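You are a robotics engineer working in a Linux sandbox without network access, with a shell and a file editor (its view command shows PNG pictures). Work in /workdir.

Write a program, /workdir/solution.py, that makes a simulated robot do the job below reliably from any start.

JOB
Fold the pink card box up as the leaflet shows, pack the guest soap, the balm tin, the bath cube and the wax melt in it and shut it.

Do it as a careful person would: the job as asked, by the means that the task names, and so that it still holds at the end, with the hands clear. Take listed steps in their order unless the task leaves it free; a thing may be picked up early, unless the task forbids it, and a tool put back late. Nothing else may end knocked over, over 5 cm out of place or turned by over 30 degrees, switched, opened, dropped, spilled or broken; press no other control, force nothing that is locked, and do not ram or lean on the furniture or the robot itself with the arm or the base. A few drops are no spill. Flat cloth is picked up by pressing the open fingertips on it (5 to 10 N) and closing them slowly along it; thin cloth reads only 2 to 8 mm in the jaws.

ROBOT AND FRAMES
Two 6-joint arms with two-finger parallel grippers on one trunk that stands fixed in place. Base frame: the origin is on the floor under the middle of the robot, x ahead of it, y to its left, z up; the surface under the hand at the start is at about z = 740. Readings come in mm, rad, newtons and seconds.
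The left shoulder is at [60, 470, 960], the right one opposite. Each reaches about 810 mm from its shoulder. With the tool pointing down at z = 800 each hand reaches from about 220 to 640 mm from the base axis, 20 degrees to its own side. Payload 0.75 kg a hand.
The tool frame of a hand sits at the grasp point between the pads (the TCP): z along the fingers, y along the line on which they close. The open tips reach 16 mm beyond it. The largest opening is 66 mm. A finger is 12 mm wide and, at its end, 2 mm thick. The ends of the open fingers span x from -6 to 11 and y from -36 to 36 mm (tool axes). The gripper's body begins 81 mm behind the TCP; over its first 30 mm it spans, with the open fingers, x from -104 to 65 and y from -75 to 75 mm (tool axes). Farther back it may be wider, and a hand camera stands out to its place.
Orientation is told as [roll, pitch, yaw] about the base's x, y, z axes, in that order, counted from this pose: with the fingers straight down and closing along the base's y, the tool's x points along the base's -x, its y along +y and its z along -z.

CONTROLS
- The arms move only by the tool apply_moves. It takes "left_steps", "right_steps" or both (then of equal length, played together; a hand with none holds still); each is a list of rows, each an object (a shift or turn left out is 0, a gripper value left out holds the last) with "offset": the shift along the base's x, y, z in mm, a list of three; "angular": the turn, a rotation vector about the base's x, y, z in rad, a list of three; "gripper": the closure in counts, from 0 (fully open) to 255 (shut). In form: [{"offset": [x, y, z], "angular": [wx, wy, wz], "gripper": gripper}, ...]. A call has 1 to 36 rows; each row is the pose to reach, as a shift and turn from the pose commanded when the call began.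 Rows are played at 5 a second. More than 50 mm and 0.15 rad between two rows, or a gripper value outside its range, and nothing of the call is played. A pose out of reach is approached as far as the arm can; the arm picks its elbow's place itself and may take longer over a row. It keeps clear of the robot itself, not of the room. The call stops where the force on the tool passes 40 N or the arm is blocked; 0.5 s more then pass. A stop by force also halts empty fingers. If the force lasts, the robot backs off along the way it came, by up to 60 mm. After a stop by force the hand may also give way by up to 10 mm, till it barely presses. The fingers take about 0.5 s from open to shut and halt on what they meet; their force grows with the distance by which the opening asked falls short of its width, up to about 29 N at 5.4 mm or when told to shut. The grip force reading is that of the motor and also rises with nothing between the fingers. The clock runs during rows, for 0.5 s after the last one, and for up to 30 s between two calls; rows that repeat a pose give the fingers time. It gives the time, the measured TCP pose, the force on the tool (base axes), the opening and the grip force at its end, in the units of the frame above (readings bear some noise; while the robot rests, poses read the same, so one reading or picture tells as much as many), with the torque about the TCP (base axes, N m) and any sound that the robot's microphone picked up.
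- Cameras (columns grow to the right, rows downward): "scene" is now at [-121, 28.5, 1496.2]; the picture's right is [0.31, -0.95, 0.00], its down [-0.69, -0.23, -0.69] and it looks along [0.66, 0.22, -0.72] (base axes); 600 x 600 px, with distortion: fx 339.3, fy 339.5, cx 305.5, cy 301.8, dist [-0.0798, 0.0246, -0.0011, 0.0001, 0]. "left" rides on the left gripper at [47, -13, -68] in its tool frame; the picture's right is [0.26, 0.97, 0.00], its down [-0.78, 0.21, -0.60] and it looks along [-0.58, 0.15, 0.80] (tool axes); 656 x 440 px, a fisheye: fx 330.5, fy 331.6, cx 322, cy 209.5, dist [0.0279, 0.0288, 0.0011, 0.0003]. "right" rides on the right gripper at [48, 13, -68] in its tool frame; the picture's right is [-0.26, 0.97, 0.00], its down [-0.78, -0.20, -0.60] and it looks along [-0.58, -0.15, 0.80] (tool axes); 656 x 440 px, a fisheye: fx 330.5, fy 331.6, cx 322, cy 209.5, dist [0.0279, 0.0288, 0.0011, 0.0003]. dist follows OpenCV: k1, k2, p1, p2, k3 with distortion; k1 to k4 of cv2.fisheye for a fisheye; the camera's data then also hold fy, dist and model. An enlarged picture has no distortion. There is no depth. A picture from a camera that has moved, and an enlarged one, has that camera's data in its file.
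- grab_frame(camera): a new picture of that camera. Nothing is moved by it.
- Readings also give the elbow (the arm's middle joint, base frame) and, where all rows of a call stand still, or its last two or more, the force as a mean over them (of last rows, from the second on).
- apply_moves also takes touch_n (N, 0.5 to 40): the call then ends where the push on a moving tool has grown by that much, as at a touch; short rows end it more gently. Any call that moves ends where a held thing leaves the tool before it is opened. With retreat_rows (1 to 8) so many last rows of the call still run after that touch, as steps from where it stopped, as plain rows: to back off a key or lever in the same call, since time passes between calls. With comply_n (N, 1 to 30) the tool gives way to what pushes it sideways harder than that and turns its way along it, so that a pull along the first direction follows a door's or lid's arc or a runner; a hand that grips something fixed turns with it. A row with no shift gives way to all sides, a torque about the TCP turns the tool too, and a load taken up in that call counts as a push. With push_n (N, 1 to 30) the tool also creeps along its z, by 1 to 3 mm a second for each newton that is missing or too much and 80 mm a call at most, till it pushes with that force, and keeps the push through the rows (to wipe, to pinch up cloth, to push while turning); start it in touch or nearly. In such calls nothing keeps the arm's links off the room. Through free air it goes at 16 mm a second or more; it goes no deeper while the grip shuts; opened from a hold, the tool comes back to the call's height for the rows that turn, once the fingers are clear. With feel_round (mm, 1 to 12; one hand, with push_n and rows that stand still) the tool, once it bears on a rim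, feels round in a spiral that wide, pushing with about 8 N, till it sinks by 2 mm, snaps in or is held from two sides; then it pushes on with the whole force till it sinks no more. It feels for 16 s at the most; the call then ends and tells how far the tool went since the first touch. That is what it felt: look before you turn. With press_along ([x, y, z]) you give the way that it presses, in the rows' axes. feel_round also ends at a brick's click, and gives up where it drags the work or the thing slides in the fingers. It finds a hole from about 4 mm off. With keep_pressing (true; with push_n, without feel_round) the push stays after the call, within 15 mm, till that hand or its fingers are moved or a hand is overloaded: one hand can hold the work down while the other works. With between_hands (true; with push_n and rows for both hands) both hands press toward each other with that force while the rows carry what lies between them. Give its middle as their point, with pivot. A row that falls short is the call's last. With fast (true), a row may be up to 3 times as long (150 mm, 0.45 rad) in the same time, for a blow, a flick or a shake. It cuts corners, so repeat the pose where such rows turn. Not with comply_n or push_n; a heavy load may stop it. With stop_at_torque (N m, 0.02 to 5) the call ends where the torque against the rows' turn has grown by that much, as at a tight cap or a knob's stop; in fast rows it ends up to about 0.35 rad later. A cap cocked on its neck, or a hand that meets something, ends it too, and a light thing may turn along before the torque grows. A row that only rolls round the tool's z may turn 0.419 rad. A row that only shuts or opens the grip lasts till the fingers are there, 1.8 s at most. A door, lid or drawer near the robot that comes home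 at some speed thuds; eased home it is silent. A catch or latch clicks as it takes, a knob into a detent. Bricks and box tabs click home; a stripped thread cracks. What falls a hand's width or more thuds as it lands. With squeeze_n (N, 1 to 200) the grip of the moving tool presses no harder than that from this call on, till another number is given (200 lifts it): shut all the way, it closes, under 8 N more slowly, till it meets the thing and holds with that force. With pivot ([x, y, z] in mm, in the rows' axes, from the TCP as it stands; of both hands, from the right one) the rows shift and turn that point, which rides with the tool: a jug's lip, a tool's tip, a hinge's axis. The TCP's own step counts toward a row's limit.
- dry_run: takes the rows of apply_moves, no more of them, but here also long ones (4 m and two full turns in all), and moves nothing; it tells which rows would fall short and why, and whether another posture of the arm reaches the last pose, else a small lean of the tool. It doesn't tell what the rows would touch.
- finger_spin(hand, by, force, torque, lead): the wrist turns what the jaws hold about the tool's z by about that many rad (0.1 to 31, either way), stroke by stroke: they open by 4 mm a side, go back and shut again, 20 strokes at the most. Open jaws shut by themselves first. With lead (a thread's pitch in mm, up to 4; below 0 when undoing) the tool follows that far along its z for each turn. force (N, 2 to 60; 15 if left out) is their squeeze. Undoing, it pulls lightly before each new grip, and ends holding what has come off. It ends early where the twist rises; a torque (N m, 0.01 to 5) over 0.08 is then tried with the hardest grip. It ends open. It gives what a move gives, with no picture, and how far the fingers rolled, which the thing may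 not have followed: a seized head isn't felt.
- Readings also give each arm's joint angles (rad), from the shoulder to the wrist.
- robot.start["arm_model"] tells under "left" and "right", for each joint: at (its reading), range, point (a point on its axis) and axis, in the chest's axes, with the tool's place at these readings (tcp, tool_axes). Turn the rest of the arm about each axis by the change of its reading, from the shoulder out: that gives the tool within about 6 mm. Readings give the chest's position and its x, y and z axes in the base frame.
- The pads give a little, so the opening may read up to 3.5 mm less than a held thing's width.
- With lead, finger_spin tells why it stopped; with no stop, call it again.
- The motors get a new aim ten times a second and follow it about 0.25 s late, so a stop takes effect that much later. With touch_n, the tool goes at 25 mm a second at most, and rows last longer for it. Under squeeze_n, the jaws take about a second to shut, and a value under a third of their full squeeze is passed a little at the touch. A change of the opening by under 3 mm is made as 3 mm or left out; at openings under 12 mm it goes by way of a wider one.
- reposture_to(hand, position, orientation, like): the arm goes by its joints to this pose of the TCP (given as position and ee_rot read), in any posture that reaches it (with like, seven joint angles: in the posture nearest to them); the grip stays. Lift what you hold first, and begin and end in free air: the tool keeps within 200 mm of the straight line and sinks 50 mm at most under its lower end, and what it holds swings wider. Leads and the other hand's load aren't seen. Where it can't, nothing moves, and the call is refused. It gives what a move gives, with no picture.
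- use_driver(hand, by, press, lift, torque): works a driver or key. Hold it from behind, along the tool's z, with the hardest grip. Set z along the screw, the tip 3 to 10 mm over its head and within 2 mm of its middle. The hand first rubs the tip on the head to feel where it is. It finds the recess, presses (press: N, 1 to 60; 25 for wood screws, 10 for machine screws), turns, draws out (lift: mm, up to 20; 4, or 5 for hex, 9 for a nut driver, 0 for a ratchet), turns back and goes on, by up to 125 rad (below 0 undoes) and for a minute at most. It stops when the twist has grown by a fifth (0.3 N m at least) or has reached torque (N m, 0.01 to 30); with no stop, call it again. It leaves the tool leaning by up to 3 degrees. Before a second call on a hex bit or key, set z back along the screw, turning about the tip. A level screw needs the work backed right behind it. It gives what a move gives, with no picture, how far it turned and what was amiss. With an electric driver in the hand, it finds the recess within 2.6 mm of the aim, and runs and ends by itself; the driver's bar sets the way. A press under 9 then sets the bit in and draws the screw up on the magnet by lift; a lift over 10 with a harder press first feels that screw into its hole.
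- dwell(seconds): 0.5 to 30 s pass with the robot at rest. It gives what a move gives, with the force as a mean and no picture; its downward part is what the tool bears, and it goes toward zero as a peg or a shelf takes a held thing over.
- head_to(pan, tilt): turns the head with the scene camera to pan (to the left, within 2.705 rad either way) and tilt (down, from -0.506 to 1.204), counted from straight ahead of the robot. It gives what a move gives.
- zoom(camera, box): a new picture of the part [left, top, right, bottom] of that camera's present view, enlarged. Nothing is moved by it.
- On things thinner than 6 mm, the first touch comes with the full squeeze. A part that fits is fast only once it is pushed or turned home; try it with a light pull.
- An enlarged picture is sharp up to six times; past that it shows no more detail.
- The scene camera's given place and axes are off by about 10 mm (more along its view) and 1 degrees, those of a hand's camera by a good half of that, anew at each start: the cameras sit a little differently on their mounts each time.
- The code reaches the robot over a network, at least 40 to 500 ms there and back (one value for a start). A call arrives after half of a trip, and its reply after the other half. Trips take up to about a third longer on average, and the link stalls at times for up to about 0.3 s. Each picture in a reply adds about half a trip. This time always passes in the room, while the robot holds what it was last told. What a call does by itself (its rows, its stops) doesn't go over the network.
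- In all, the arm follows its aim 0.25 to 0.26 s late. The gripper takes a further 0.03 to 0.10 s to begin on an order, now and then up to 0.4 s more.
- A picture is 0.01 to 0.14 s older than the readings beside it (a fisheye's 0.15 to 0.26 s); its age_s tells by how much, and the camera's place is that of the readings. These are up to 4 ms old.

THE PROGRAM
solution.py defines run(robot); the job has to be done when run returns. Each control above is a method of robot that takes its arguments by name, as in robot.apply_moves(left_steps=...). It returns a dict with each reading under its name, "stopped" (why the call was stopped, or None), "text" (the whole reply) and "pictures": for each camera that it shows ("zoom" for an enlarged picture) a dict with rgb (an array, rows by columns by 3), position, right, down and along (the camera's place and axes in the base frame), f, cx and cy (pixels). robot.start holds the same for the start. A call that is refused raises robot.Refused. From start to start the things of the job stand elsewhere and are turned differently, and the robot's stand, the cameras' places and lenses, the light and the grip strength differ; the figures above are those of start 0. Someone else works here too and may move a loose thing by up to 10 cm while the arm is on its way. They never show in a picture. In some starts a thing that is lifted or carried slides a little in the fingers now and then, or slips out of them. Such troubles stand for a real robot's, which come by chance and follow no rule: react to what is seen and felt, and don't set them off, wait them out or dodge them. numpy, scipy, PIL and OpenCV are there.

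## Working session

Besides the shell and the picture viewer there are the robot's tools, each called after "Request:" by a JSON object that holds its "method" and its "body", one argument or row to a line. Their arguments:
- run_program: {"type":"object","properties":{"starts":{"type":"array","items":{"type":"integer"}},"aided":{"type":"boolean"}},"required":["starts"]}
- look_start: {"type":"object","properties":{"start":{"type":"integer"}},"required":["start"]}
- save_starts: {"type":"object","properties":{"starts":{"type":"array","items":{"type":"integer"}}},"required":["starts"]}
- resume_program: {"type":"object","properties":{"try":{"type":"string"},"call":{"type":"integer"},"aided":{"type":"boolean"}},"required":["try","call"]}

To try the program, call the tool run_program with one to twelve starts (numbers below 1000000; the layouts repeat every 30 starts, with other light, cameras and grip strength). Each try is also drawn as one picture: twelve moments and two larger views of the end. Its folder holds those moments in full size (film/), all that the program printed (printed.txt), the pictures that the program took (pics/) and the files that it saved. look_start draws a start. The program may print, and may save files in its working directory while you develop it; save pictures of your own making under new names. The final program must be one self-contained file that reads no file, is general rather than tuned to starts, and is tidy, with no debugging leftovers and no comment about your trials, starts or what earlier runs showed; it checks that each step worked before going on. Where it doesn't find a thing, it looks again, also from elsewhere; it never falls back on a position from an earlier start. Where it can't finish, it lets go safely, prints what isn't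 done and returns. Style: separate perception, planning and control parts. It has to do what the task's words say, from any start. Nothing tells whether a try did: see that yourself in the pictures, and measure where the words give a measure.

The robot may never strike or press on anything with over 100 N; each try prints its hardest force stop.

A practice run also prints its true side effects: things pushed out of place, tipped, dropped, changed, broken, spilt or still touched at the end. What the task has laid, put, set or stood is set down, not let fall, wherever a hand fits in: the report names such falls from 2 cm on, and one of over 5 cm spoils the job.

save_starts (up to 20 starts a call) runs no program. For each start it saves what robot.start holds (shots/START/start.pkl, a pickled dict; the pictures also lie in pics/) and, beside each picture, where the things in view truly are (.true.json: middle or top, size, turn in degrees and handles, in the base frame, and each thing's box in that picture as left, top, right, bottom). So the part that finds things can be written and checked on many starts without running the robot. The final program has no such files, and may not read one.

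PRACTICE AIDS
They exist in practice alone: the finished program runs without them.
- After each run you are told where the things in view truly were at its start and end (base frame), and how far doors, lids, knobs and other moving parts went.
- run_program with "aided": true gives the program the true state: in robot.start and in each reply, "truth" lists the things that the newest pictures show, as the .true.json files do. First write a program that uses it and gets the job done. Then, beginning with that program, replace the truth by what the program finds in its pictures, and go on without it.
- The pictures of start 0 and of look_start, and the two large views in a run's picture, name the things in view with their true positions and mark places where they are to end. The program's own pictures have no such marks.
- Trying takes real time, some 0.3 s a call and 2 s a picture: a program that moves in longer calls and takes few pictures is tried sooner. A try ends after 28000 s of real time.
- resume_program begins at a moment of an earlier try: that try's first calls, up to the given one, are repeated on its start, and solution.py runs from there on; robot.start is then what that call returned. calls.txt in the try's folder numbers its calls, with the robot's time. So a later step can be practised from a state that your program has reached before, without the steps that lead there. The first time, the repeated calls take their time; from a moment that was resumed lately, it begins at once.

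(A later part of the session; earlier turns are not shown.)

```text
truly, at the end (base frame, mm): pink card box middle [418.0, 26.0, 741.0], turned 158.0 degrees; guest soap middle [366.0, 5.0, 754.0], turned -113.0 degrees; pink card box inside top [417.0, 25.0, 743.0], turned 158.0 degrees; balm tin middle [439.0, -18.0, 752.0], turned -116.0 degrees; bath cube middle [465.0, 38.0, 755.0], turned 160.0 degrees; wax melt middle [391.0, 67.0, 752.0], turned -114.0 degrees; treat tray middle [492.0, 281.0, 745.0], turned -93.0 degrees; pink card box lid middle [373.0, -85.0, 855.0], turned to 42.3 degrees (shut 90.0, open 0.0); pink card box lid flap middle [377.0, -74.0, 947.0], turned to 42.8 degrees (shut 90.0, open 0.0); pink card box left lid wing middle [465.0, -101.0, 859.0], turned to 91.1 degrees (shut 90.0, open 0.0); pink card box wall top middle [447.0, 99.0, 793.0], turned to 80.4 degrees (shut 90.0, open 0.0); pink card box front wall middle [449.0, 102.0, 767.0], turned to 89.5 degrees (shut 90.0, open 0.0); purple t-shirt middle [675.0, 494.0, 780.0], its own corners (two of the hem, then the upper outer ends) [[671.0, 414.0, 746.0], [652.0, 489.0, 745.0], [773.0, 510.0, 745.0], [602.0, 433.0, 747.0]], the middle of its top edge [727.0, 584.0, 745.0], 17% lying open; pink card box inner wall middle [446.0, 96.0, 769.0], turned to 98.6 degrees (shut 90.0, open 0.0); blue jeans middle [681.0, -565.0, 780.0], its own corners (two of the hem, then the upper outer ends) [[550.0, -588.0, 785.0], [656.0, -664.0, 769.0], [760.0, -664.0, 746.0], [707.0, -566.0, 750.0]], the middle of its top edge [765.0, -579.0, 745.0], 22% lying open; orders basket middle [685.0, -565.0, 782.0], turned 0.0 degrees
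truly, parts that move: pink card box right side turns from 90 (shut) to 0 (open) degrees: 0 at the start, 0 to 160.3 on the way, 88.7 at the end; pink card box right front ear turns from 90 (shut) to 0 (open) degrees: -0 at the start, -74.7 to 146.1 on the way, 89.6 at the end; pink card box right back ear turns from 90 (shut) to 0 (open) degrees: 0 at the start, -74.6 to 162 on the way, 85.6 at the end; pink card box front wall turns from 90 (shut) to 0 (open) degrees: -0 at the start, -0 to 91.4 on the way, 89.5 at the end; pink card box back wall turns from 90 (shut) to 0 (open) degrees: -0 at the start, -3.1 to 86 on the way, 45.8 at the end; pink card box inner wall turns from 90 (shut) to 0 (open) degrees: -0 at the start, -0 to 111.2 on the way, 98.6 at the end; pink card box wall top turns from 90 (shut) to 0 (open) degrees: -0 at the start, -0.1 to 96.4 on the way, 80.4 at the end; pink card box right lid wing turns from 90 (shut) to 0 (open) degrees: 0 at the start, 0 to 168.5 on the way, 87.8 at the end

start 62: the program ran to its end; ended at 731 s after 317 calls; force stops 0; side effects: none; picture: runs/107_start62/film.png
truly, at the start (base frame, mm): pink card box middle [438.0, -58.0, 741.0], turned 169.0 degrees; guest soap middle [637.0, 255.0, 757.0], turned 89.0 degrees; pink card box inside top [438.0, -60.0, 743.0], turned 169.0 degrees; balm tin middle [571.0, 283.0, 755.0], turned 85.0 degrees; bath cube middle [502.0, 259.0, 758.0], turned 78.0 degrees; wax melt middle [436.0, 285.0, 755.0], turned 91.0 degrees; treat tray middle [538.0, 280.0, 745.0], turned 85.0 degrees; pink card box inner wall middle [468.0, 104.0, 741.0], turned to -0.0 degrees (shut 90.0, open 0.0); pink card box right side middle [318.0, -36.0, 741.0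], turned to -0.0 degrees (shut 90.0, open 0.0); pink card box right front ear middle [338.0, 70.0, 741.0], turned to -0.0 degrees (shut 90.0, open 0.0); pink card box wall top middle [463.0, 76.0, 741.0], turned to -0.0 degrees (shut 90.0, open 0.0); pink card box right back ear middle [299.0, -141.0, 741.0], turned to 0.0 degrees (shut 90.0, open 0.0); pink card box front wall middle [458.0, 47.0, 741.0], turned to -0.0 degrees (shut 90.0, open 0.0); pink card box back wall middle [418.0, -164.0, 741.0], turned to -0.0 degrees (shut 90.0, open 0.0); pink card box right lid wing middle [289.0, -247.0, 741.0], turned to 0.0 degrees (shut 90.0, open 0.0); pink card box left front ear middle [578.0, 25.0, 741.0], turned to -0.0 degrees (shut 90.0, open 0.0)
truly, at the end (base frame, mm): pink card box middle [408.0, 1.0, 741.0], turned 157.0 degrees; wax melt middle [381.0, 42.0, 752.0], turned 65.0 degrees; treat tray middle [539.0, 280.0, 745.0], turned 85.0 degrees; purple t-shirt middle [675.0, 494.0, 780.0], its own corners (two of the hem, then the upper outer ends) [[671.0, 414.0, 746.0], [652.0, 489.0, 745.0], [773.0, 510.0, 745.0], [602.0, 433.0, 747.0]], the middle of its top edge [727.0, 584.0, 745.0], 17% lying open; blue jeans middle [681.0, -565.0, 780.0], its own corners (two of the hem, then the upper outer ends) [[550.0, -588.0, 785.0], [656.0, -664.0, 769.0], [760.0, -664.0, 746.0], [707.0, -566.0, 750.0]], the middle of its top edge [765.0, -579.0, 745.0], 22% lying open; pink card box wall top middle [439.0, 73.0, 793.0], turned to 81.2 degrees (shut 90.0, open 0.0); orders basket middle [685.0, -565.0, 782.0], turned 0.0 degrees; returns basket middle [685.0, 485.0, 782.0], turned 0.0 degrees; pink card box back wall middle [375.0, -75.0, 767.0],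 turned to 87.5 degrees (shut 90.0, open 0.0); pink card box front wall middle [440.0, 76.0, 767.0], turned to 89.6 degrees (shut 90.0, open 0.0); pink card box inner wall middle [437.0, 70.0, 768.0], turned to 99.2 degrees (shut 90.0, open 0.0); pink card box lid flap middle [436.0, 66.0, 771.0], turned to 85.6 degrees (shut 90.0, open 0.0); pink card box right side middle [319.0, 39.0, 767.0], turned to 89.3 degrees (shut 90.0, open 0.0); pink card box right lid wing middle [321.0, 33.0, 772.0], turned to 88.3 degrees (shut 90.0, open 0.0); pink card box right back ear middle [314.0, -45.0, 767.0], turned to 89.7 degrees (shut 90.0, open 0.0)
truly, parts that move: pink card box inner wall turns from 90 (shut) to 0 (open) degrees: -0 at the start, -0 to 111.1 on the way, 99.2 at the end; pink card box right side turns from 90 (shut) to 0 (open) degrees: -0 at the start, -0 to 160.7 on the way, 89.3 at the end; pink card box right front ear turns from 90 (shut) to 0 (open) degrees: -0 at the start, -76.6 to 148.7 on the way, 89.6 at the end; pink card box wall top turns from 90 (shut) to 0 (open) degrees: -0 at the start, -0.1 to 96.9 on the way, 81.2 at the end; pink card box right back ear turns from 90 (shut) to 0 (open) degrees: 0 at the start, -76.6 to 163.1 on the way, 89.7 at the end; pink card box front wall turns from 90 (shut) to 0 (open) degrees: -0 at the start, -0 to 92.1 on the way, 89.6 at the end; pink card box back wall turns from 90 (shut) to 0 (open) degrees: -0 at the start, -3.6 to 87.5 on the way, 87.5 at the end; pink card box right lid wing turns from 90 (shut) to 0 (open) degrees: 0 at the start, 0 to 170.5 on the way, 88.3 at the end

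start 63: the program ran to its end; ended at 725 s after 295 calls; force stops 0; side effects: none; picture: runs/107_start63/film.png
truly, at the start (base frame, mm): pink card box middle [418.0, -46.0, 741.0], turned 174.0 degrees; guest soap middle [341.0, 271.0, 757.0], turned -80.0 degrees; pink card box inside top [418.0, -48.0, 743.0], turned 174.0 degrees; balm tin middle [411.0, 257.0, 755.0], turned -84.0 degrees; bath cube middle [474.0, 294.0, 758.0], turned -91.0 degrees; wax melt middle [543.0, 281.0, 755.0], turned -78.0 degrees; treat tray middle [443.0, 266.0, 745.0], turned -84.0 degrees; pink card box right side middle [297.0, -32.0, 741.0], turned to 0.0 degrees (shut 90.0, open 0.0); pink card box right front ear middle [309.0, 74.0, 741.0], turned to -0.0 degrees (shut 90.0, open 0.0); pink card box front wall middle [430.0, 61.0, 741.0], turned to -0.0 degrees (shut 90.0, open 0.0); pink card box right back ear middle [285.0, -139.0, 741.0], turned to 0.0 degrees (shut 90.0, open 0.0); pink card box wall top middle [433.0, 89.0, 741.0], turned to -0.0 degrees (shut 90.0, open 0.0); pink card box back wall middle [406.0, -153.0, 741.0], turned to -0.0 degrees (shut 90.0, open 0.0); pink card box inner wall middle [437.0, 118.0, 741.0], turned to -0.0 degrees (shut 90.0, open 0.0); pink card box left side middle [540.0, -59.0, 741.0], turned to 0.0 degrees (shut 90.0, open 0.0); pink card box left front ear middle [552.0, 47.0, 741.0], turned to -0.0 degrees (shut 90.0, open 0.0)
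truly, at the end (base frame, mm): pink card box middle [403.0, 1.0, 741.0], turned 156.0 degrees; wax melt middle [377.0, 42.0, 752.0], turned -115.0 degrees; treat tray middle [443.0, 266.0, 745.0], turned -84.0 degrees; purple t-shirt middle [625.0, 494.0, 780.0], its own corners (two of the hem, then the upper outer ends) [[621.0, 414.0, 746.0], [602.0, 489.0, 745.0], [723.0, 510.0, 745.0], [552.0, 433.0, 747.0]], the middle of its top edge [677.0, 584.0, 745.0], 17% lying open; blue jeans middle [631.0, -565.0, 780.0], its own corners (two of the hem, then the upper outer ends) [[500.0, -588.0, 785.0], [606.0, -664.0, 769.0], [710.0, -664.0, 746.0], [657.0, -566.0, 750.0]], the middle of its top edge [715.0, -579.0, 745.0], 22% lying open; orders basket middle [635.0, -565.0, 782.0], turned 0.0 degrees; returns basket middle [635.0, 485.0, 782.0], turned 0.0 degrees; pink card box wall top middle [434.0, 73.0, 793.0], turned to 79.6 degrees (shut 90.0, open 0.0); pink card box back wall middle [370.0, -74.0, 767.0], turned to 87.5 degrees (shut 90.0, open 0.0); pink card box front wall middle [436.0, 76.0, 767.0], turned to 89.5 degrees (shut 90.0, open 0.0); pink card box inner wall middle [433.0, 70.0, 769.0], turned to 99.7 degrees (shut 90.0, open 0.0); pink card box lid flap middle [431.0, 66.0, 771.0], turned to 86.8 degrees (shut 90.0, open 0.0); pink card box right side middle [314.0, 40.0, 767.0], turned to 89.3 degrees (shut 90.0, open 0.0); pink card box right lid wing middle [317.0, 35.0, 772.0], turned to 89.0 degrees (shut 90.0, open 0.0); pink card box right back ear middle [309.0, -43.0, 767.0], turned to 89.7 degrees (shut 90.0, open 0.0)
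truly, parts that move: pink card box right side turns from 90 (shut) to 0 (open) degrees: 0 at the start, 0 to 160.8 on the way, 89.3 at the end; pink card box right front ear turns from 90 (shut) to 0 (open) degrees: -0 at the start, -77.2 to 150.6 on the way, 89.6 at the end; pink card box front wall turns from 90 (shut) to 0 (open) degrees: -0 at the start, -0.2 to 92.2 on the way, 89.5 at the end; pink card box right back ear turns from 90 (shut) to 0 (open) degrees: 0 at the start, -77.2 to 162.1 on the way, 89.7 at the end; pink card box wall top turns from 90 (shut) to 0 (open) degrees: -0 at the start, -0.3 to 96.6 on the way, 79.6 at the end; pink card box back wall turns from 90 (shut) to 0 (open) degrees: -0 at the start, -2.5 to 90.5 on the way, 87.5 at the end; pink card box inner wall turns from 90 (shut) to 0 (open) degrees: -0 at the start, -0 to 111.4 on the way, 99.7 at the end; pink card box left side turns from 90 (shut) to 0 (open) degrees: 0 at the start, 0 to 159.7 on the way, 88.9 at the end

start 66: the program ran to its end; ended at 755 s after 302 calls; force stops 0; side effects: none; picture: runs/107_start66/film.png
truly, at the start (base frame, mm): pink card box middle [420.0, -54.0, 741.0], turned 152.0 degrees; guest soap middle [350.0, 292.0, 757.0], turned -86.0 degrees; pink card box inside top [419.0, -55.0, 743.0], turned 152.0 degrees; balm tin middle [419.0, 271.0, 755.0], turned -90.0 degrees; bath cube middle [484.0, 301.0, 758.0], turned -97.0 degrees; wax melt middle [552.0, 282.0, 755.0], turned -84.0 degrees; pink card box right side middle [313.0, 5.0, 741.0], turned to 0.0 degrees (shut 90.0, open 0.0); pink card box right front ear middle [364.0, 99.0, 741.0], turned to -0.0 degrees (shut 90.0, open 0.0); pink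 card box front wall middle [471.0, 41.0, 741.0], turned to -0.0 degrees (shut 90.0, open 0.0); pink card box right back ear middle [262.0, -89.0, 741.0], turned to 0.0 degrees (shut 90.0, open 0.0); pink card box wall top middle [485.0, 66.0, 741.0], turned to -0.0 degrees (shut 90.0, open 0.0); pink card box back wall middle [369.0, -148.0, 741.0], turned to -0.0 degrees (shut 90.0, open 0.0); pink card box inner wall middle [498.0, 91.0, 741.0], turned to -0.0 degrees (shut 90.0, open 0.0); treat tray middle [451.0, 277.0, 745.0], turned -90.0 degrees; pink card box left side middle [528.0, -112.0, 741.0], turned to 0.0 degrees (shut 90.0, open 0.0); pink card box left front ear middle [579.0, -17.0, 741.0], turned to -0.0 degrees (shut 90.0, open 0.0)
truly, at the end (base frame, mm): pink card box middle [412.0, 2.0, 741.0], turned 157.0 degrees; wax melt middle [387.0, 44.0, 752.0], turned -117.0 degrees; treat tray middle [450.0, 277.0, 745.0], turned -90.0 degrees; purple t-shirt middle [625.0, 494.0, 780.0], its own corners (two of the hem, then the upper outer ends) [[621.0, 414.0, 746.0], [602.0, 489.0, 745.0], [723.0, 510.0, 745.0], [552.0, 433.0, 747.0]], the middle of its top edge [677.0, 584.0, 745.0], 17% lying open; blue jeans middle [631.0, -565.0, 780.0], its own corners (two of the hem, then the upper outer ends) [[500.0, -588.0, 785.0], [606.0, -664.0, 769.0], [710.0, -664.0, 746.0], [657.0, -566.0, 750.0]], the middle of its top edge [715.0, -579.0, 745.0], 22% lying open; returns basket middle [635.0, 485.0, 782.0], turned 0.0 degrees; orders basket middle [635.0, -565.0, 782.0], turned 0.0 degrees; pink card box wall top middle [443.0, 74.0, 793.0], turned to 81.2 degrees (shut 90.0, open 0.0); pink card box back wall middle [380.0, -74.0, 767.0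], turned to 87.6 degrees (shut 90.0, open 0.0); pink card box front wall middle [445.0, 77.0, 767.0], turned to 89.5 degrees (shut 90.0, open 0.0); pink card box inner wall middle [442.0, 70.0, 768.0], turned to 98.1 degrees (shut 90.0, open 0.0); pink card box lid flap middle [440.0, 66.0, 768.0], turned to 85.9 degrees (shut 90.0, open 0.0); pink card box right side middle [323.0, 40.0, 767.0], turned to 89.5 degrees (shut 90.0, open 0.0); pink card box right lid wing middle [326.0, 34.0, 771.0], turned to 87.9 degrees (shut 90.0, open 0.0); pink card box right back ear middle [319.0, -43.0, 767.0], turned to 89.7 degrees (shut 90.0, open 0.0)
truly, parts that move: pink card box right side turns from 90 (shut) to 0 (open) degrees: 0 at the start, 0 to 161.3 on the way, 89.5 at the end; pink card box right front ear turns from 90 (shut) to 0 (open) degrees: -0 at the start, -78.9 to 150.5 on the way, 89.6 at the end; pink card box front wall turns from 90 (shut) to 0 (open) degrees: -0 at the start, -0.1 to 91.9 on the way, 89.5 at the end; pink card box right back ear turns from 90 (shut) to 0 (open) degrees: 0 at the start, -78.8 to 161.9 on the way, 89.7 at the end; pink card box wall top turns from 90 (shut) to 0 (open) degrees: -0 at the start, -0.2 to 97.5 on the way, 81.2 at the end; pink card box back wall turns from 90 (shut) to 0 (open) degrees: -0 at the start, -2.6 to 90.4 on the way, 87.6 at the end; pink card box inner wall turns from 90 (shut) to 0 (open) degrees: -0 at the start, -0 to 111.6 on the way, 98.1 at the end; pink card box left side turns from 90 (shut) to 0 (open) degrees: 0 at the start, 0 to 157.7 on the way, 89 at the end

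start 69: the program ran to its end; ended at 739 s after 311 calls; force stops 0; side effects: none; picture: runs/107_start69/film.png
truly, at the start (base frame, mm): pink card box middle [462.0, -11.0, 741.0], turned -174.0 degrees; guest soap middle [384.0, 289.0, 757.0], turned -83.0 degrees; pink card box inside top [462.0, -13.0, 743.0], turned -174.0 degrees; balm tin middle [453.0, 271.0, 755.0], turned -87.0 degrees; bath cube middle [517.0, 305.0, 758.0], turned -94.0 degrees; wax melt middle [586.0, 289.0, 755.0], turned -81.0 degrees; pink card box right side middle [340.0, -23.0, 741.0], turned to 0.0 degrees (shut 90.0, open 0.0); pink card box right front ear middle [330.0, 84.0, 741.0], turned to -0.0 degrees (shut 90.0, open 0.0); pink card box right back ear middle [352.0, -130.0, 741.0], turned to 0.0 degrees (shut 90.0, open 0.0); pink card box front wall middle [451.0, 96.0, 741.0], turned to -0.0 degrees (shut 90.0, open 0.0); pink card box back wall middle [473.0, -118.0, 741.0], turned to -0.0 degrees (shut 90.0, open 0.0); pink card box wall top middle [448.0, 125.0, 741.0], turned to -0.0 degrees (shut 90.0, open 0.0); treat tray middle [485.0, 279.0, 745.0], turned -87.0 degrees; pink card box inner wall middle [445.0, 153.0, 741.0], turned to -0.0 degrees (shut 90.0, open 0.0); pink card box right lid wing middle [373.0, -234.0, 741.0], turned to 0.0 degrees (shut 90.0, open 0.0); pink card box left side middle [583.0, 2.0, 741.0], turned to 0.0 degrees (shut 90.0, open 0.0)
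truly, at the end (base frame, mm): pink card box middle [405.0, 0.0, 741.0], turned 157.0 degrees; wax melt middle [381.0, 44.0, 752.0], turned -114.0 degrees; treat tray middle [485.0, 279.0, 745.0], turned -87.0 degrees; purple t-shirt middle [675.0, 494.0, 780.0], its own corners (two of the hem, then the upper outer ends) [[671.0, 414.0, 746.0], [652.0, 489.0, 745.0], [773.0, 510.0, 745.0], [602.0, 433.0, 747.0]], the middle of its top edge [727.0, 584.0, 745.0], 17% lying open; pink card box wall top middle [437.0, 72.0, 793.0], turned to 79.0 degrees (shut 90.0, open 0.0); blue jeans middle [681.0, -565.0, 780.0], its own corners (two of the hem, then the upper outer ends) [[550.0, -588.0, 785.0], [656.0, -664.0, 769.0], [760.0, -664.0, 746.0], [707.0, -566.0, 750.0]], the middle of its top edge [765.0, -579.0, 745.0], 22% lying open; pink card box back wall middle [372.0, -76.0, 767.0], turned to 87.5 degrees (shut 90.0, open 0.0); orders basket middle [685.0, -565.0, 782.0], turned 0.0 degrees; pink card box front wall middle [438.0, 75.0, 767.0], turned to 89.6 degrees (shut 90.0, open 0.0); returns basket middle [685.0, 485.0, 782.0], turned 0.0 degrees; pink card box inner wall middle [435.0, 69.0, 769.0], turned to 100.1 degrees (shut 90.0, open 0.0); pink card box lid flap middle [433.0, 65.0, 771.0], turned to 87.1 degrees (shut 90.0, open 0.0); pink card box right side middle [316.0, 39.0, 767.0], turned to 89.3 degrees (shut 90.0, open 0.0); pink card box right lid wing middle [319.0, 34.0, 773.0], turned to 87.9 degrees (shut 90.0, open 0.0); pink card box right back ear middle [311.0, -44.0, 767.0], turned to 89.7 degrees (shut 90.0, open 0.0)
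truly, parts that move: pink card box right side turns from 90 (shut) to 0 (open) degrees: 0 at the start, 0 to 160.6 on the way, 89.3 at the end; pink card box right front ear turns from 90 (shut) to 0 (open) degrees: -0 at the start, -76.3 to 149.8 on the way, 89.6 at the end; pink card box right back ear turns from 90 (shut) to 0 (open) degrees: 0 at the start, -76.3 to 162.8 on the way, 89.7 at the end; pink card box front wall turns from 90 (shut) to 0 (open) degrees: -0 at the start, -0 to 91.7 on the way, 89.6 at the end; pink card box back wall turns from 90 (shut) to 0 (open) degrees: -0 at the start, -2.8 to 87.5 on the way, 87.5 at the end; pink card box wall top turns from 90 (shut) to 0 (open) degrees: -0 at the start, -0.1 to 94 on the way, 79 at the end; pink card box inner wall turns from 90 (shut) to 0 (open) degrees: -0 at the start, -0 to 112.1 on the way, 100.1 at the end; pink card box right lid wing turns from 90 (shut) to 0 (open) degrees: 0 at the start, -0.1 to 167.7 on the way, 87.9 at the end

start 72: the program ran to its end; ended at 373 s after 161 calls; force stops 0; side effects: none; picture: runs/107_start72/film.png
truly, at the start (base frame, mm): pink card box middle [406.0, -98.0, 741.0], turned 161.0 degrees; guest soap middle [349.0, 233.0, 757.0], turned -88.0 degrees; pink card box inside top [405.0, -100.0, 743.0], turned 161.0 degrees; balm tin middle [416.0, 209.0, 755.0], turned -92.0 degrees; bath cube middle [483.0, 236.0, 758.0], turned -99.0 degrees; wax melt middle [550.0, 214.0, 755.0], turned -86.0 degrees; treat tray middle [448.0, 214.0, 745.0], turned -92.0 degrees; pink card box right side middle [291.0, -57.0, 741.0], turned to 0.0 degrees (shut 90.0, open 0.0); pink card box right front ear middle [327.0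, 44.0, 741.0], turned to -0.0 degrees (shut 90.0, open 0.0); pink card box front wall middle [442.0, 3.0, 741.0], turned to -0.0 degrees (shut 90.0, open 0.0); pink card box right back ear middle [256.0, -158.0, 741.0], turned to 0.0 degrees (shut 90.0, open 0.0); pink card box back wall middle [370.0, -199.0, 741.0], turned to -0.0 degrees (shut 90.0, open 0.0); pink card box wall top middle [451.0, 31.0, 741.0], turned to -0.0 degrees (shut 90.0, open 0.0); pink card box inner wall middle [461.0, 57.0, 741.0], turned to -0.0 degrees (shut 90.0, open 0.0); purple t-shirt middle [625.0, 444.0, 780.0], its own corners (two of the hem, then the upper outer ends) [[621.0, 364.0, 746.0], [602.0, 439.0, 745.0], [723.0, 460.0, 745.0], [552.0, 383.0, 747.0]], the middle of its top edge [677.0, 534.0, 745.0], 17% lying open; pink card box left side middle [521.0, -138.0, 741.0], turned to 0.0 degrees (shut 90.0, open 0.0)
truly, at the end (base frame, mm): pink card box middle [379.0, -63.0, 742.0], turned -153.0 degrees; guest soap middle [349.0, 236.0, 757.0], turned -89.0 degrees; pink card box inside top [380.0, -64.0, 743.0], turned -153.0 degrees; balm tin middle [416.0, 210.0, 755.0], turned -92.0 degrees; bath cube middle [483.0, 238.0, 758.0], turned -99.0 degrees; wax melt middle [550.0, 215.0, 755.0], turned -86.0 degrees; pink card box right lid wing middle [376.0, -300.0, 764.0], turned to 0.1 degrees (shut 90.0, open 0.0); pink card box lid flap middle [517.0, -329.0, 791.0], turned to 1.1 degrees (shut 90.0, open 0.0); pink card box right back ear middle [321.0, -206.0, 764.0], turned to -38.3 degrees (shut 90.0, open 0.0); pink card box lid middle [474.0, -246.0, 763.0], turned to 16.5 degrees (shut 90.0, open 0.0); treat tray middle [448.0, 215.0, 745.0], turned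 -92.0 degrees; purple t-shirt middle [625.0, 444.0, 780.0], its own corners (two of the hem, then the upper outer ends) [[621.0, 364.0, 746.0], [602.0, 439.0, 745.0], [723.0, 460.0, 745.0], [552.0, 383.0, 747.0]], the middle of its top edge [677.0, 534.0, 745.0], 17% lying open; pink card box back wall middle [429.0, -158.0, 742.0], turned to -0.0 degrees (shut 90.0, open 0.0); returns basket middle [635.0, 435.0, 782.0], turned 0.0 degrees; blue jeans middle [631.0, -615.0, 780.0], its own corners (two of the hem, then the upper outer ends) [[500.0, -638.0, 785.0], [606.0, -714.0, 769.0], [710.0, -714.0, 746.0], [657.0, -616.0, 750.0]], the middle of its top edge [715.0, -629.0, 745.0], 22% lying open; pink card box right side middle [290.0, -109.0, 767.0], turned to 82.5 degrees (shut 90.0, open 0.0)
truly, parts that move: pink card box right side turns from 90 (shut) to 0 (open) degrees: 0 at the start, 0 to 161.4 on the way, 82.5 at the end; pink card box right front ear turns from 90 (shut) to 0 (open) degrees: -0 at the start, -78.9 to 150.5 on the way, 77.2 at the end; pink card box front wall turns from 90 (shut) to 0 (open) degrees: -0 at the start, -1.5 to 22.3 on the way, 9.3 at the end; pink card box right back ear turns from 90 (shut) to 0 (open) degrees: 0 at the start, -78.8 to 1.3 on the way, -38.3 at the end; pink card box back wall turns from 90 (shut) to 0 (open) degrees: -0 at the start, -2.5 to 1.2 on the way, -0 at the end; pink card box wall top turns from 90 (shut) to 0 (open) degrees: -0 at the start, -0.1 to 52.8 on the way, 19.7 at the end; pink card box inner wall turns from 90 (shut) to 0 (open) degrees: -0 at the start, -0 to 20.2 on the way, 5.5 at the end; pink card box left side turns from 90 (shut) to 0 (open) degrees: 0 at the start,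 0 to 153.6 on the way, 80.8 at the end

start 76: the program ran to its end; ended at 799 s after 321 calls; force stops 0; side effects: none; picture: runs/107_start76/film.png
truly, at the start (base frame, mm): pink card box middle [434.0, -85.0, 741.0], turned 167.0 degrees; guest soap middle [338.0, 232.0, 757.0], turned -85.0 degrees; pink card box inside top [434.0, -87.0, 743.0], turned 167.0 degrees; balm tin middle [406.0, 212.0, 755.0], turned -89.0 degrees; bath cube middle [472.0, 243.0, 758.0], turned -96.0 degrees; wax melt middle [540.0, 225.0, 755.0], turned -83.0 degrees; pink card box right side middle [315.0, -59.0, 741.0], turned to 0.0 degrees (shut 90.0, open 0.0); pink card box right front ear middle [338.0, 46.0, 741.0], turned to -0.0 degrees (shut 90.0, open 0.0); pink card box right back ear middle [292.0, -163.0, 741.0], turned to 0.0 degrees (shut 90.0, open 0.0); pink card box front wall middle [457.0, 20.0, 741.0], turned to -0.0 degrees (shut 90.0, open 0.0); pink card box back wall middle [411.0, -190.0, 741.0], turned to -0.0 degrees (shut 90.0, open 0.0); pink card box wall top middle [464.0, 48.0, 741.0], turned to -0.0 degrees (shut 90.0, open 0.0); treat tray middle [438.0, 219.0, 745.0], turned -89.0 degrees; pink card box inner wall middle [470.0, 75.0, 741.0], turned to -0.0 degrees (shut 90.0, open 0.0); purple t-shirt middle [625.0, 444.0, 780.0], its own corners (two of the hem, then the upper outer ends) [[621.0, 364.0, 746.0], [602.0, 439.0, 745.0], [723.0, 460.0, 745.0], [552.0, 383.0, 747.0]], the middle of its top edge [677.0, 534.0, 745.0], 17% lying open; pink card box left side middle [553.0, -112.0, 741.0], turned to 0.0 degrees (shut 90.0, open 0.0)
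truly, at the end (base frame, mm): pink card box middle [413.0, 3.0, 741.0], turned 157.0 degrees; wax melt middle [388.0, 45.0, 752.0], turned -117.0 degrees; treat tray middle [437.0, 224.0, 745.0], turned -90.0 degrees; purple t-shirt middle [625.0, 444.0, 780.0], its own corners (two of the hem, then the upper outer ends) [[621.0, 364.0, 746.0], [602.0, 439.0, 745.0], [723.0, 460.0, 745.0], [552.0, 383.0, 747.0]], the middle of its top edge [677.0, 534.0, 745.0], 17% lying open; returns basket middle [635.0, 435.0, 782.0], turned 0.0 degrees; blue jeans middle [631.0, -615.0, 780.0], its own corners (two of the hem, then the upper outer ends) [[500.0, -638.0, 785.0], [606.0, -714.0, 769.0], [710.0, -714.0, 746.0], [657.0, -616.0, 750.0]], the middle of its top edge [715.0, -629.0, 745.0], 22% lying open; orders basket middle [635.0, -615.0, 782.0], turned 0.0 degrees; pink card box wall top middle [444.0, 76.0, 793.0], turned to 80.4 degrees (shut 90.0, open 0.0); pink card box front wall middle [445.0, 79.0, 767.0], turned to 89.5 degrees (shut 90.0, open 0.0); pink card box inner wall middle [442.0, 72.0, 769.0], turned to 98.9 degrees (shut 90.0, open 0.0); pink card box back wall middle [381.0, -73.0, 767.0], turned to 87.5 degrees (shut 90.0, open 0.0); pink card box lid flap middle [441.0, 68.0, 770.0], turned to 86.7 degrees (shut 90.0, open 0.0); pink card box right side middle [324.0, 41.0, 767.0], turned to 89.3 degrees (shut 90.0, open 0.0); pink card box right lid wing middle [326.0, 36.0, 772.0], turned to 87.9 degrees (shut 90.0, open 0.0); pink card box right back ear middle [320.0, -42.0, 767.0], turned to 89.6 degrees (shut 90.0, open 0.0)
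truly, parts that move: pink card box right side turns from 90 (shut) to 0 (open) degrees: 0 at the start, 0 to 161.4 on the way, 89.3 at the end; pink card box right front ear turns from 90 (shut) to 0 (open) degrees: -0 at the start, -78.8 to 150.8 on the way, 89.6 at the end; pink card box right back ear turns from 90 (shut) to 0 (open) degrees: 0 at the start, -78.9 to 162.2 on the way, 89.6 at the end; pink card box front wall turns from 90 (shut) to 0 (open) degrees: -0 at the start, -1.7 to 91.4 on the way, 89.5 at the end; pink card box back wall turns from 90 (shut) to 0 (open) degrees: -0 at the start, -2.5 to 90.4 on the way, 87.5 at the end; pink card box wall top turns from 90 (shut) to 0 (open) degrees: -0 at the start, -0.8 to 97.5 on the way, 80.4 at the end; pink card box inner wall turns from 90 (shut) to 0 (open) degrees: -0 at the start, -0.5 to 111.8 on the way, 98.9 at the end; pink card box left side turns from 90 (shut) to 0 (open) degrees: 0 at the start, 0 to 160.6 on the way, 89.1 at the end

start 77: the program ran to its end; ended at 742 s after 320 calls; force stops 0; side effects: none; picture: runs/107_start77/film.png
truly, at the start (base frame, mm): pink card box middle [472.0, -157.0, 741.0], turned -177.0 degrees; guest soap middle [338.0, 247.0, 757.0], turned -83.0 degrees; pink card box inside top [472.0, -159.0, 743.0], turned -177.0 degrees; balm tin middle [407.0, 228.0, 755.0], turned -87.0 degrees; bath cube middle [472.0, 262.0, 758.0], turned -94.0 degrees; wax melt middle [540.0, 245.0, 755.0], turned -81.0 degrees; pink card box right front ear middle [345.0, -57.0, 741.0], turned to -0.0 degrees (shut 90.0, open 0.0); pink card box right side middle [350.0, -164.0, 741.0], turned to 0.0 degrees (shut 90.0, open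 0.0); treat tray middle [439.0, 236.0, 745.0], turned -87.0 degrees; pink card box front wall middle [466.0, -50.0, 741.0], turned to -0.0 degrees (shut 90.0, open 0.0); pink card box wall top middle [465.0, -21.0, 741.0], turned to -0.0 degrees (shut 90.0, open 0.0); pink card box inner wall middle [463.0, 7.0, 741.0], turned to -0.0 degrees (shut 90.0, open 0.0); pink card box right back ear middle [357.0, -271.0, 741.0], turned to 0.0 degrees (shut 90.0, open 0.0); pink card box back wall middle [478.0, -264.0, 741.0], turned to -0.0 degrees (shut 90.0, open 0.0); pink card box left front ear middle [588.0, -43.0, 741.0], turned to -0.0 degrees (shut 90.0, open 0.0); pink card box left side middle [594.0, -151.0, 741.0], turned to 0.0 degrees (shut 90.0, open 0.0)
truly, at the end (base frame, mm): pink card box middle [404.0, 0.0, 741.0], turned 157.0 degrees; wax melt middle [379.0, 42.0, 752.0], turned -112.0 degrees; treat tray middle [435.0, 249.0, 745.0], turned -91.0 degrees; purple t-shirt middle [625.0, 444.0, 780.0], its own corners (two of the hem, then the upper outer ends) [[621.0, 364.0, 746.0], [602.0, 439.0, 745.0], [723.0, 460.0, 745.0], [552.0, 383.0, 747.0]], the middle of its top edge [677.0, 534.0, 745.0], 17% lying open; returns basket middle [635.0, 435.0, 782.0], turned 0.0 degrees; blue jeans middle [631.0, -615.0, 780.0], its own corners (two of the hem, then the upper outer ends) [[500.0, -638.0, 785.0], [606.0, -714.0, 769.0], [710.0, -714.0, 746.0], [657.0, -616.0, 750.0]], the middle of its top edge [715.0, -629.0, 745.0], 22% lying open; orders basket middle [635.0, -615.0, 782.0], turned 0.0 degrees; pink card box back wall middle [371.0, -76.0, 767.0], turned to 87.5 degrees (shut 90.0, open 0.0); pink card box wall top middle [435.0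, 72.0, 793.0], turned to 81.8 degrees (shut 90.0, open 0.0); pink card box front wall middle [436.0, 75.0, 767.0], turned to 89.6 degrees (shut 90.0, open 0.0); pink card box inner wall middle [434.0, 69.0, 768.0], turned to 98.6 degrees (shut 90.0, open 0.0); pink card box lid flap middle [432.0, 65.0, 770.0], turned to 85.6 degrees (shut 90.0, open 0.0); pink card box right side middle [315.0, 38.0, 767.0], turned to 89.3 degrees (shut 90.0, open 0.0); pink card box right lid wing middle [317.0, 33.0, 772.0], turned to 87.9 degrees (shut 90.0, open 0.0); pink card box right back ear middle [310.0, -45.0, 767.0], turned to 89.6 degrees (shut 90.0, open 0.0)
truly, parts that move: pink card box right front ear turns from 90 (shut) to 0 (open) degrees: -0 at the start, -78.6 to 149.5 on the way, 89.6 at the end; pink card box right side turns from 90 (shut) to 0 (open) degrees: 0 at the start, 0 to 161.2 on the way, 89.3 at the end; pink card box front wall turns from 90 (shut) to 0 (open) degrees: -0 at the start, -0.2 to 92 on the way, 89.6 at the end; pink card box wall top turns from 90 (shut) to 0 (open) degrees: -0 at the start, -0.1 to 97.4 on the way, 81.8 at the end; pink card box inner wall turns from 90 (shut) to 0 (open) degrees: -0 at the start, -0 to 111.8 on the way, 98.6 at the end; pink card box right back ear turns from 90 (shut) to 0 (open) degrees: 0 at the start, -78.5 to 162.9 on the way, 89.6 at the end; pink card box back wall turns from 90 (shut) to 0 (open) degrees: -0 at the start, -2.8 to 87.5 on the way, 87.5 at the end; pink card box left front ear turns from 90 (shut) to 0 (open) degrees: -0 at the start, -66.2 to 149.9 on the way, 89.6 at the end

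start 78: the program ran to its end; ended at 741 s after 323 calls; force stops 0; side effects: none; picture: runs/107_start78/film.png
truly, at the start (base frame, mm): pink card box middle [485.0, -6.0, 741.0], turned 169.0 degrees; guest soap middle [389.0, 300.0, 757.0], turned -95.0 degrees; pink card box inside top [484.0, -8.0, 743.0], turned 169.0 degrees; balm tin middle [453.0, 268.0, 755.0], turned -99.0 degrees; bath cube middle [523.0, 287.0, 758.0], turned -106.0 degrees; wax melt middle [587.0, 257.0, 755.0], turned -93.0 degrees; pink card box right side middle [365.0, 17.0, 741.0], turned to 0.0 degrees (shut 90.0, open 0.0); pink card box right back ear middle [345.0, -88.0, 741.0], turned to 0.0 degrees (shut 90.0, open 0.0); pink card box right front ear middle [385.0, 123.0, 741.0], turned to -0.0 degrees (shut 90.0, open 0.0); pink card box right lid wing middle [335.0, -194.0, 741.0], turned to 0.0 degrees (shut 90.0, open 0.0); pink card box back wall middle [465.0, -111.0, 741.0], turned to -0.0 degrees (shut 90.0, open 0.0); pink card box front wall middle [505.0, 99.0, 741.0], turned to -0.0 degrees (shut 90.0, open 0.0); pink card box wall top middle [510.0, 128.0, 741.0], turned to -0.0 degrees (shut 90.0, open 0.0); pink card box lid middle [445.0, -212.0, 741.0], turned to 0.0 degrees (shut 90.0, open 0.0); treat tray middle [485.0, 269.0, 745.0], turned -99.0 degrees; pink card box inner wall middle [516.0, 156.0, 741.0], turned to -0.0 degrees (shut 90.0, open 0.0)
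truly, at the end (base frame, mm): pink card box middle [404.0, -2.0, 741.0], turned 156.0 degrees; wax melt middle [379.0, 41.0, 752.0], turned -118.0 degrees; treat tray middle [485.0, 269.0, 745.0], turned -99.0 degrees; purple t-shirt middle [675.0, 494.0, 780.0], its own corners (two of the hem, then the upper outer ends) [[671.0, 414.0, 746.0], [652.0, 489.0, 745.0], [773.0, 510.0, 745.0], [602.0, 433.0, 747.0]], the middle of its top edge [727.0, 584.0, 745.0], 17% lying open; pink card box wall top middle [436.0, 70.0, 793.0], turned to 80.5 degrees (shut 90.0, open 0.0); returns basket middle [685.0, 485.0, 782.0], turned 0.0 degrees; blue jeans middle [681.0, -565.0, 780.0], its own corners (two of the hem, then the upper outer ends) [[550.0, -588.0, 785.0], [656.0, -664.0, 769.0], [760.0, -664.0, 746.0], [707.0, -566.0, 750.0]], the middle of its top edge [765.0, -579.0, 745.0], 22% lying open; pink card box back wall middle [371.0, -78.0, 767.0], turned to 87.5 degrees (shut 90.0, open 0.0); pink card box front wall middle [437.0, 73.0, 767.0], turned to 89.5 degrees (shut 90.0, open 0.0); orders basket middle [685.0, -565.0, 782.0], turned 0.0 degrees; pink card box inner wall middle [434.0, 66.0, 769.0], turned to 98.7 degrees (shut 90.0, open 0.0); pink card box lid flap middle [432.0, 62.0, 771.0], turned to 86.9 degrees (shut 90.0, open 0.0); pink card box right side middle [316.0, 36.0, 767.0], turned to 89.3 degrees (shut 90.0, open 0.0); pink card box right lid wing middle [318.0, 31.0, 772.0], turned to 87.9 degrees (shut 90.0, open 0.0); pink card box right back ear middle [310.0, -47.0, 767.0], turned to 89.6 degrees (shut 90.0, open 0.0)
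truly, parts that move: pink card box right side turns from 90 (shut) to 0 (open) degrees: 0 at the start, 0 to 161 on the way, 89.3 at the end; pink card box right back ear turns from 90 (shut) to 0 (open) degrees: 0 at the start, -77.9 to 162.8 on the way, 89.6 at the end; pink card box right front ear turns from 90 (shut) to 0 (open) degrees: -0 at the start, -78 to 148.5 on the way, 89.6 at the end; pink card box right lid wing turns from 90 (shut) to 0 (open) degrees: 0 at the start, 0 to 166.8 on the way, 87.9 at the end; pink card box back wall turns from 90 (shut) to 0 (open) degrees: -0 at the start, -2.7 to 87.5 on the way, 87.5 at the end; pink card box front wall turns from 90 (shut) to 0 (open) degrees: -0 at the start, -0 to 91.6 on the way, 89.5 at the end; pink card box wall top turns from 90 (shut) to 0 (open) degrees: -0 at the start, -0.1 to 94.1 on the way, 80.5 at the end; pink card box lid turns from 90 (shut) to 0 (open) degrees: 0 at the start, -0.1 to 92.8 on the way, 92.8 at the end

start 83: the program ran to its end; ended at 759 s after 308 calls; force stops 1, the hardest at 52 N; side effects: none; picture: runs/107_start83/film.png
truly, at the start (base frame, mm): pink card box middle [446.0, 29.0, 741.0], turned -178.0 degrees; guest soap middle [512.0, 289.0, 757.0], turned 85.0 degrees; pink card box inside top [446.0, 28.0, 743.0], turned -178.0 degrees; balm tin middle [449.0, 322.0, 755.0], turned 81.0 degrees; bath cube middle [379.0, 303.0, 758.0], turned 74.0 degrees; wax melt middle [315.0, 333.0, 755.0], turned 87.0 degrees; pink card box right side middle [324.0, 25.0, 741.0], turned to 0.0 degrees (shut 90.0, open 0.0); pink card box right front ear middle [320.0, 133.0, 741.0], turned to -0.0 degrees (shut 90.0, open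 0.0); pink card box right back ear middle [328.0, -82.0, 741.0], turned to 0.0 degrees (shut 90.0, open 0.0); pink card box front wall middle [442.0, 137.0, 741.0], turned to -0.0 degrees (shut 90.0, open 0.0); pink card box back wall middle [450.0, -78.0, 741.0], turned to -0.0 degrees (shut 90.0, open 0.0); pink card box wall top middle [441.0, 165.0, 741.0], turned to -0.0 degrees (shut 90.0, open 0.0); pink card box right lid wing middle [342.0, -187.0, 741.0], turned to 0.0 degrees (shut 90.0, open 0.0); pink card box inner wall middle [440.0, 194.0, 741.0], turned to -0.0 degrees (shut 90.0, open 0.0); treat tray middle [416.0, 321.0, 745.0], turned 81.0 degrees; pink card box lid middle [453.0, -180.0, 741.0], turned to 0.0 degrees (shut 90.0, open 0.0)
truly, at the end (base frame, mm): pink card box middle [407.0, 7.0, 741.0], turned 156.0 degrees; wax melt middle [384.0, 52.0, 752.0], turned 66.0 degrees; treat tray middle [416.0, 321.0, 745.0], turned 81.0 degrees; blue jeans middle [631.0, -515.0, 780.0], its own corners (two of the hem, then the upper outer ends) [[500.0, -538.0, 785.0], [606.0, -614.0, 769.0], [710.0, -614.0, 746.0], [657.0, -516.0, 750.0]], the middle of its top edge [715.0, -529.0, 745.0], 22% lying open; orders basket middle [635.0, -515.0, 782.0], turned 0.0 degrees; purple t-shirt middle [625.0, 544.0, 780.0], its own corners (two of the hem, then the upper outer ends) [[621.0, 464.0, 746.0], [602.0, 539.0, 745.0], [723.0, 560.0, 745.0], [552.0, 483.0, 747.0]], the middle of its top edge [677.0, 634.0, 745.0], 17% lying open; returns basket middle [635.0, 535.0, 782.0], turned 0.0 degrees; pink card box wall top middle [439.0, 79.0, 793.0], turned to 82.2 degrees (shut 90.0, open 0.0); pink card box front wall middle [440.0, 82.0, 767.0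], turned to 89.6 degrees (shut 90.0, open 0.0); pink card box back wall middle [374.0, -69.0, 767.0], turned to 87.6 degrees (shut 90.0, open 0.0); pink card box inner wall middle [437.0, 76.0, 768.0], turned to 98.3 degrees (shut 90.0, open 0.0); pink card box lid flap middle [435.0, 71.0, 770.0], turned to 85.3 degrees (shut 90.0, open 0.0); pink card box right side middle [318.0, 46.0, 767.0], turned to 89.4 degrees (shut 90.0, open 0.0); pink card box right lid wing middle [321.0, 40.0, 772.0], turned to 89.1 degrees (shut 90.0, open 0.0); pink card box right back ear middle [313.0, -38.0, 767.0], turned to 89.7 degrees (shut 90.0, open 0.0)
truly, parts that move: pink card box right side turns from 90 (shut) to 0 (open) degrees: 0 at the start, 0 to 161.2 on the way, 89.4 at the end; pink card box right front ear turns from 90 (shut) to 0 (open) degrees: -0 at the start, -78.1 to 147.1 on the way, 89.6 at the end; pink card box right back ear turns from 90 (shut) to 0 (open) degrees: 0 at the start, -78.1 to 161.8 on the way, 89.7 at the end; pink card box front wall turns from 90 (shut) to 0 (open) degrees: -0 at the start, -0.3 to 91.5 on the way, 89.6 at the end; pink card box back wall turns from 90 (shut) to 0 (open) degrees: -0 at the start, -2.5 to 90.3 on the way, 87.6 at the end; pink card box wall top turns from 90 (shut) to 0 (open) degrees: -0 at the start, -0.1 to 97.5 on the way, 82.2 at the end; pink card box right lid wing turns from 90 (shut) to 0 (open) degrees: 0 at the start, 0 to 171.3 on the way, 89.1 at the end; pink card box inner wall turns from 90 (shut) to 0 (open) degrees: -0 at the start, -0 to 110.8 on the way, 98.3 at the end
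```

```bash
cd /workdir; cat > st.sh <<'E'
# st.sh RUN: setbacks of each start
for d in $(ls -d /workdir/runs/$1*); do echo -n "$(basename $d): "; awk '/^== /{s=$2} /!!|Error/{sub(/^ *!! (SETBACK )?(the )?/,""); printf "%s:%s | ",s,substr($0,1,44)} END{print "end",s}' $d/log.txt; done
E
bash st.sh 107
```

```text
107_start58: end 22
107_start59: end 22
107_start60: 21:finger slipped off the flap | end 22
107_start62: 8:blank did not rise | 20:wax melt has moved | end 22
107_start63: 19:a pose was out of reach | end 22
107_start66: end 22
107_start69: 20:jaws missed the balm tin | end 22
107_start72: 9:UNFINISHED folding the front wall | end 9
107_start76: 6:stopped in row 30 (left hand): the torque gr | 20:bath cube has moved | end 22
107_start77: 8:blank did not rise | end 22
107_start78: 8:blank did not rise | 19:a pose was out of reach | end 22
107_start83: 8:stopped in row 7 (left hand): the force on t | end 22
```

```bash
cd /workdir; cat l.sh; cat sel.sh; wc -l geo.py carton.py core.py plan.py vision.py tracker.py job.py dev.py build.py; bash l.sh 107_start60 21 | cut -c1-260
```

```text
# l.sh RUNGLOB [from step] [to step]
for d in $(ls -d /workdir/runs/$1*); do echo "#### $(basename $d)"
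awk -v a=${2:-0} -v b=${3:-99} '/^== /{s=$2} s>=a && s<=b' $d/log.txt | grep -v "^  plan.*margin [1-3][0-9]$" | sed 's/^ *//; s/ call / c/; s/\.\([0-9]\)[0-9]\{3,\}/.\1/g; s/  */ /g; s/\[ /[/g; s/ \]/]/g' | tr '\n' '@' | sed 's/@\([^=]\)/ ; \1/g' | tr '@' '\n'; done
# sel.sh first last src truth spying
echo "import sys; sys.path.insert(0,'/workdir'); import dev
def run(robot): dev.run(robot,first=${1:-0},last=${2:-99},src=${3:-None},truth=${4:-False},spying=${5:-False})" > /workdir/solution.py
    60 geo.py
    89 carton.py
   151 core.py
   341 plan.py
   245 vision.py
    85 tracker.py
   323 job.py
    91 dev.py
   109 build.py
  1494 total
#### 107_start60
== 21 c278 t 686.9 ; 283 (409,-0,-22.4) B=82 L=75 P=34 ERR L+5 P-8  ; !! SETBACK the finger slipped off the flap ; 294 (407,-4,-22.2) L=96 P=-22 ERR d(-14.5,-24.9,3.3) tilt-20 L+53 P-65 q0.80
== 22 c294 t 726.1
```

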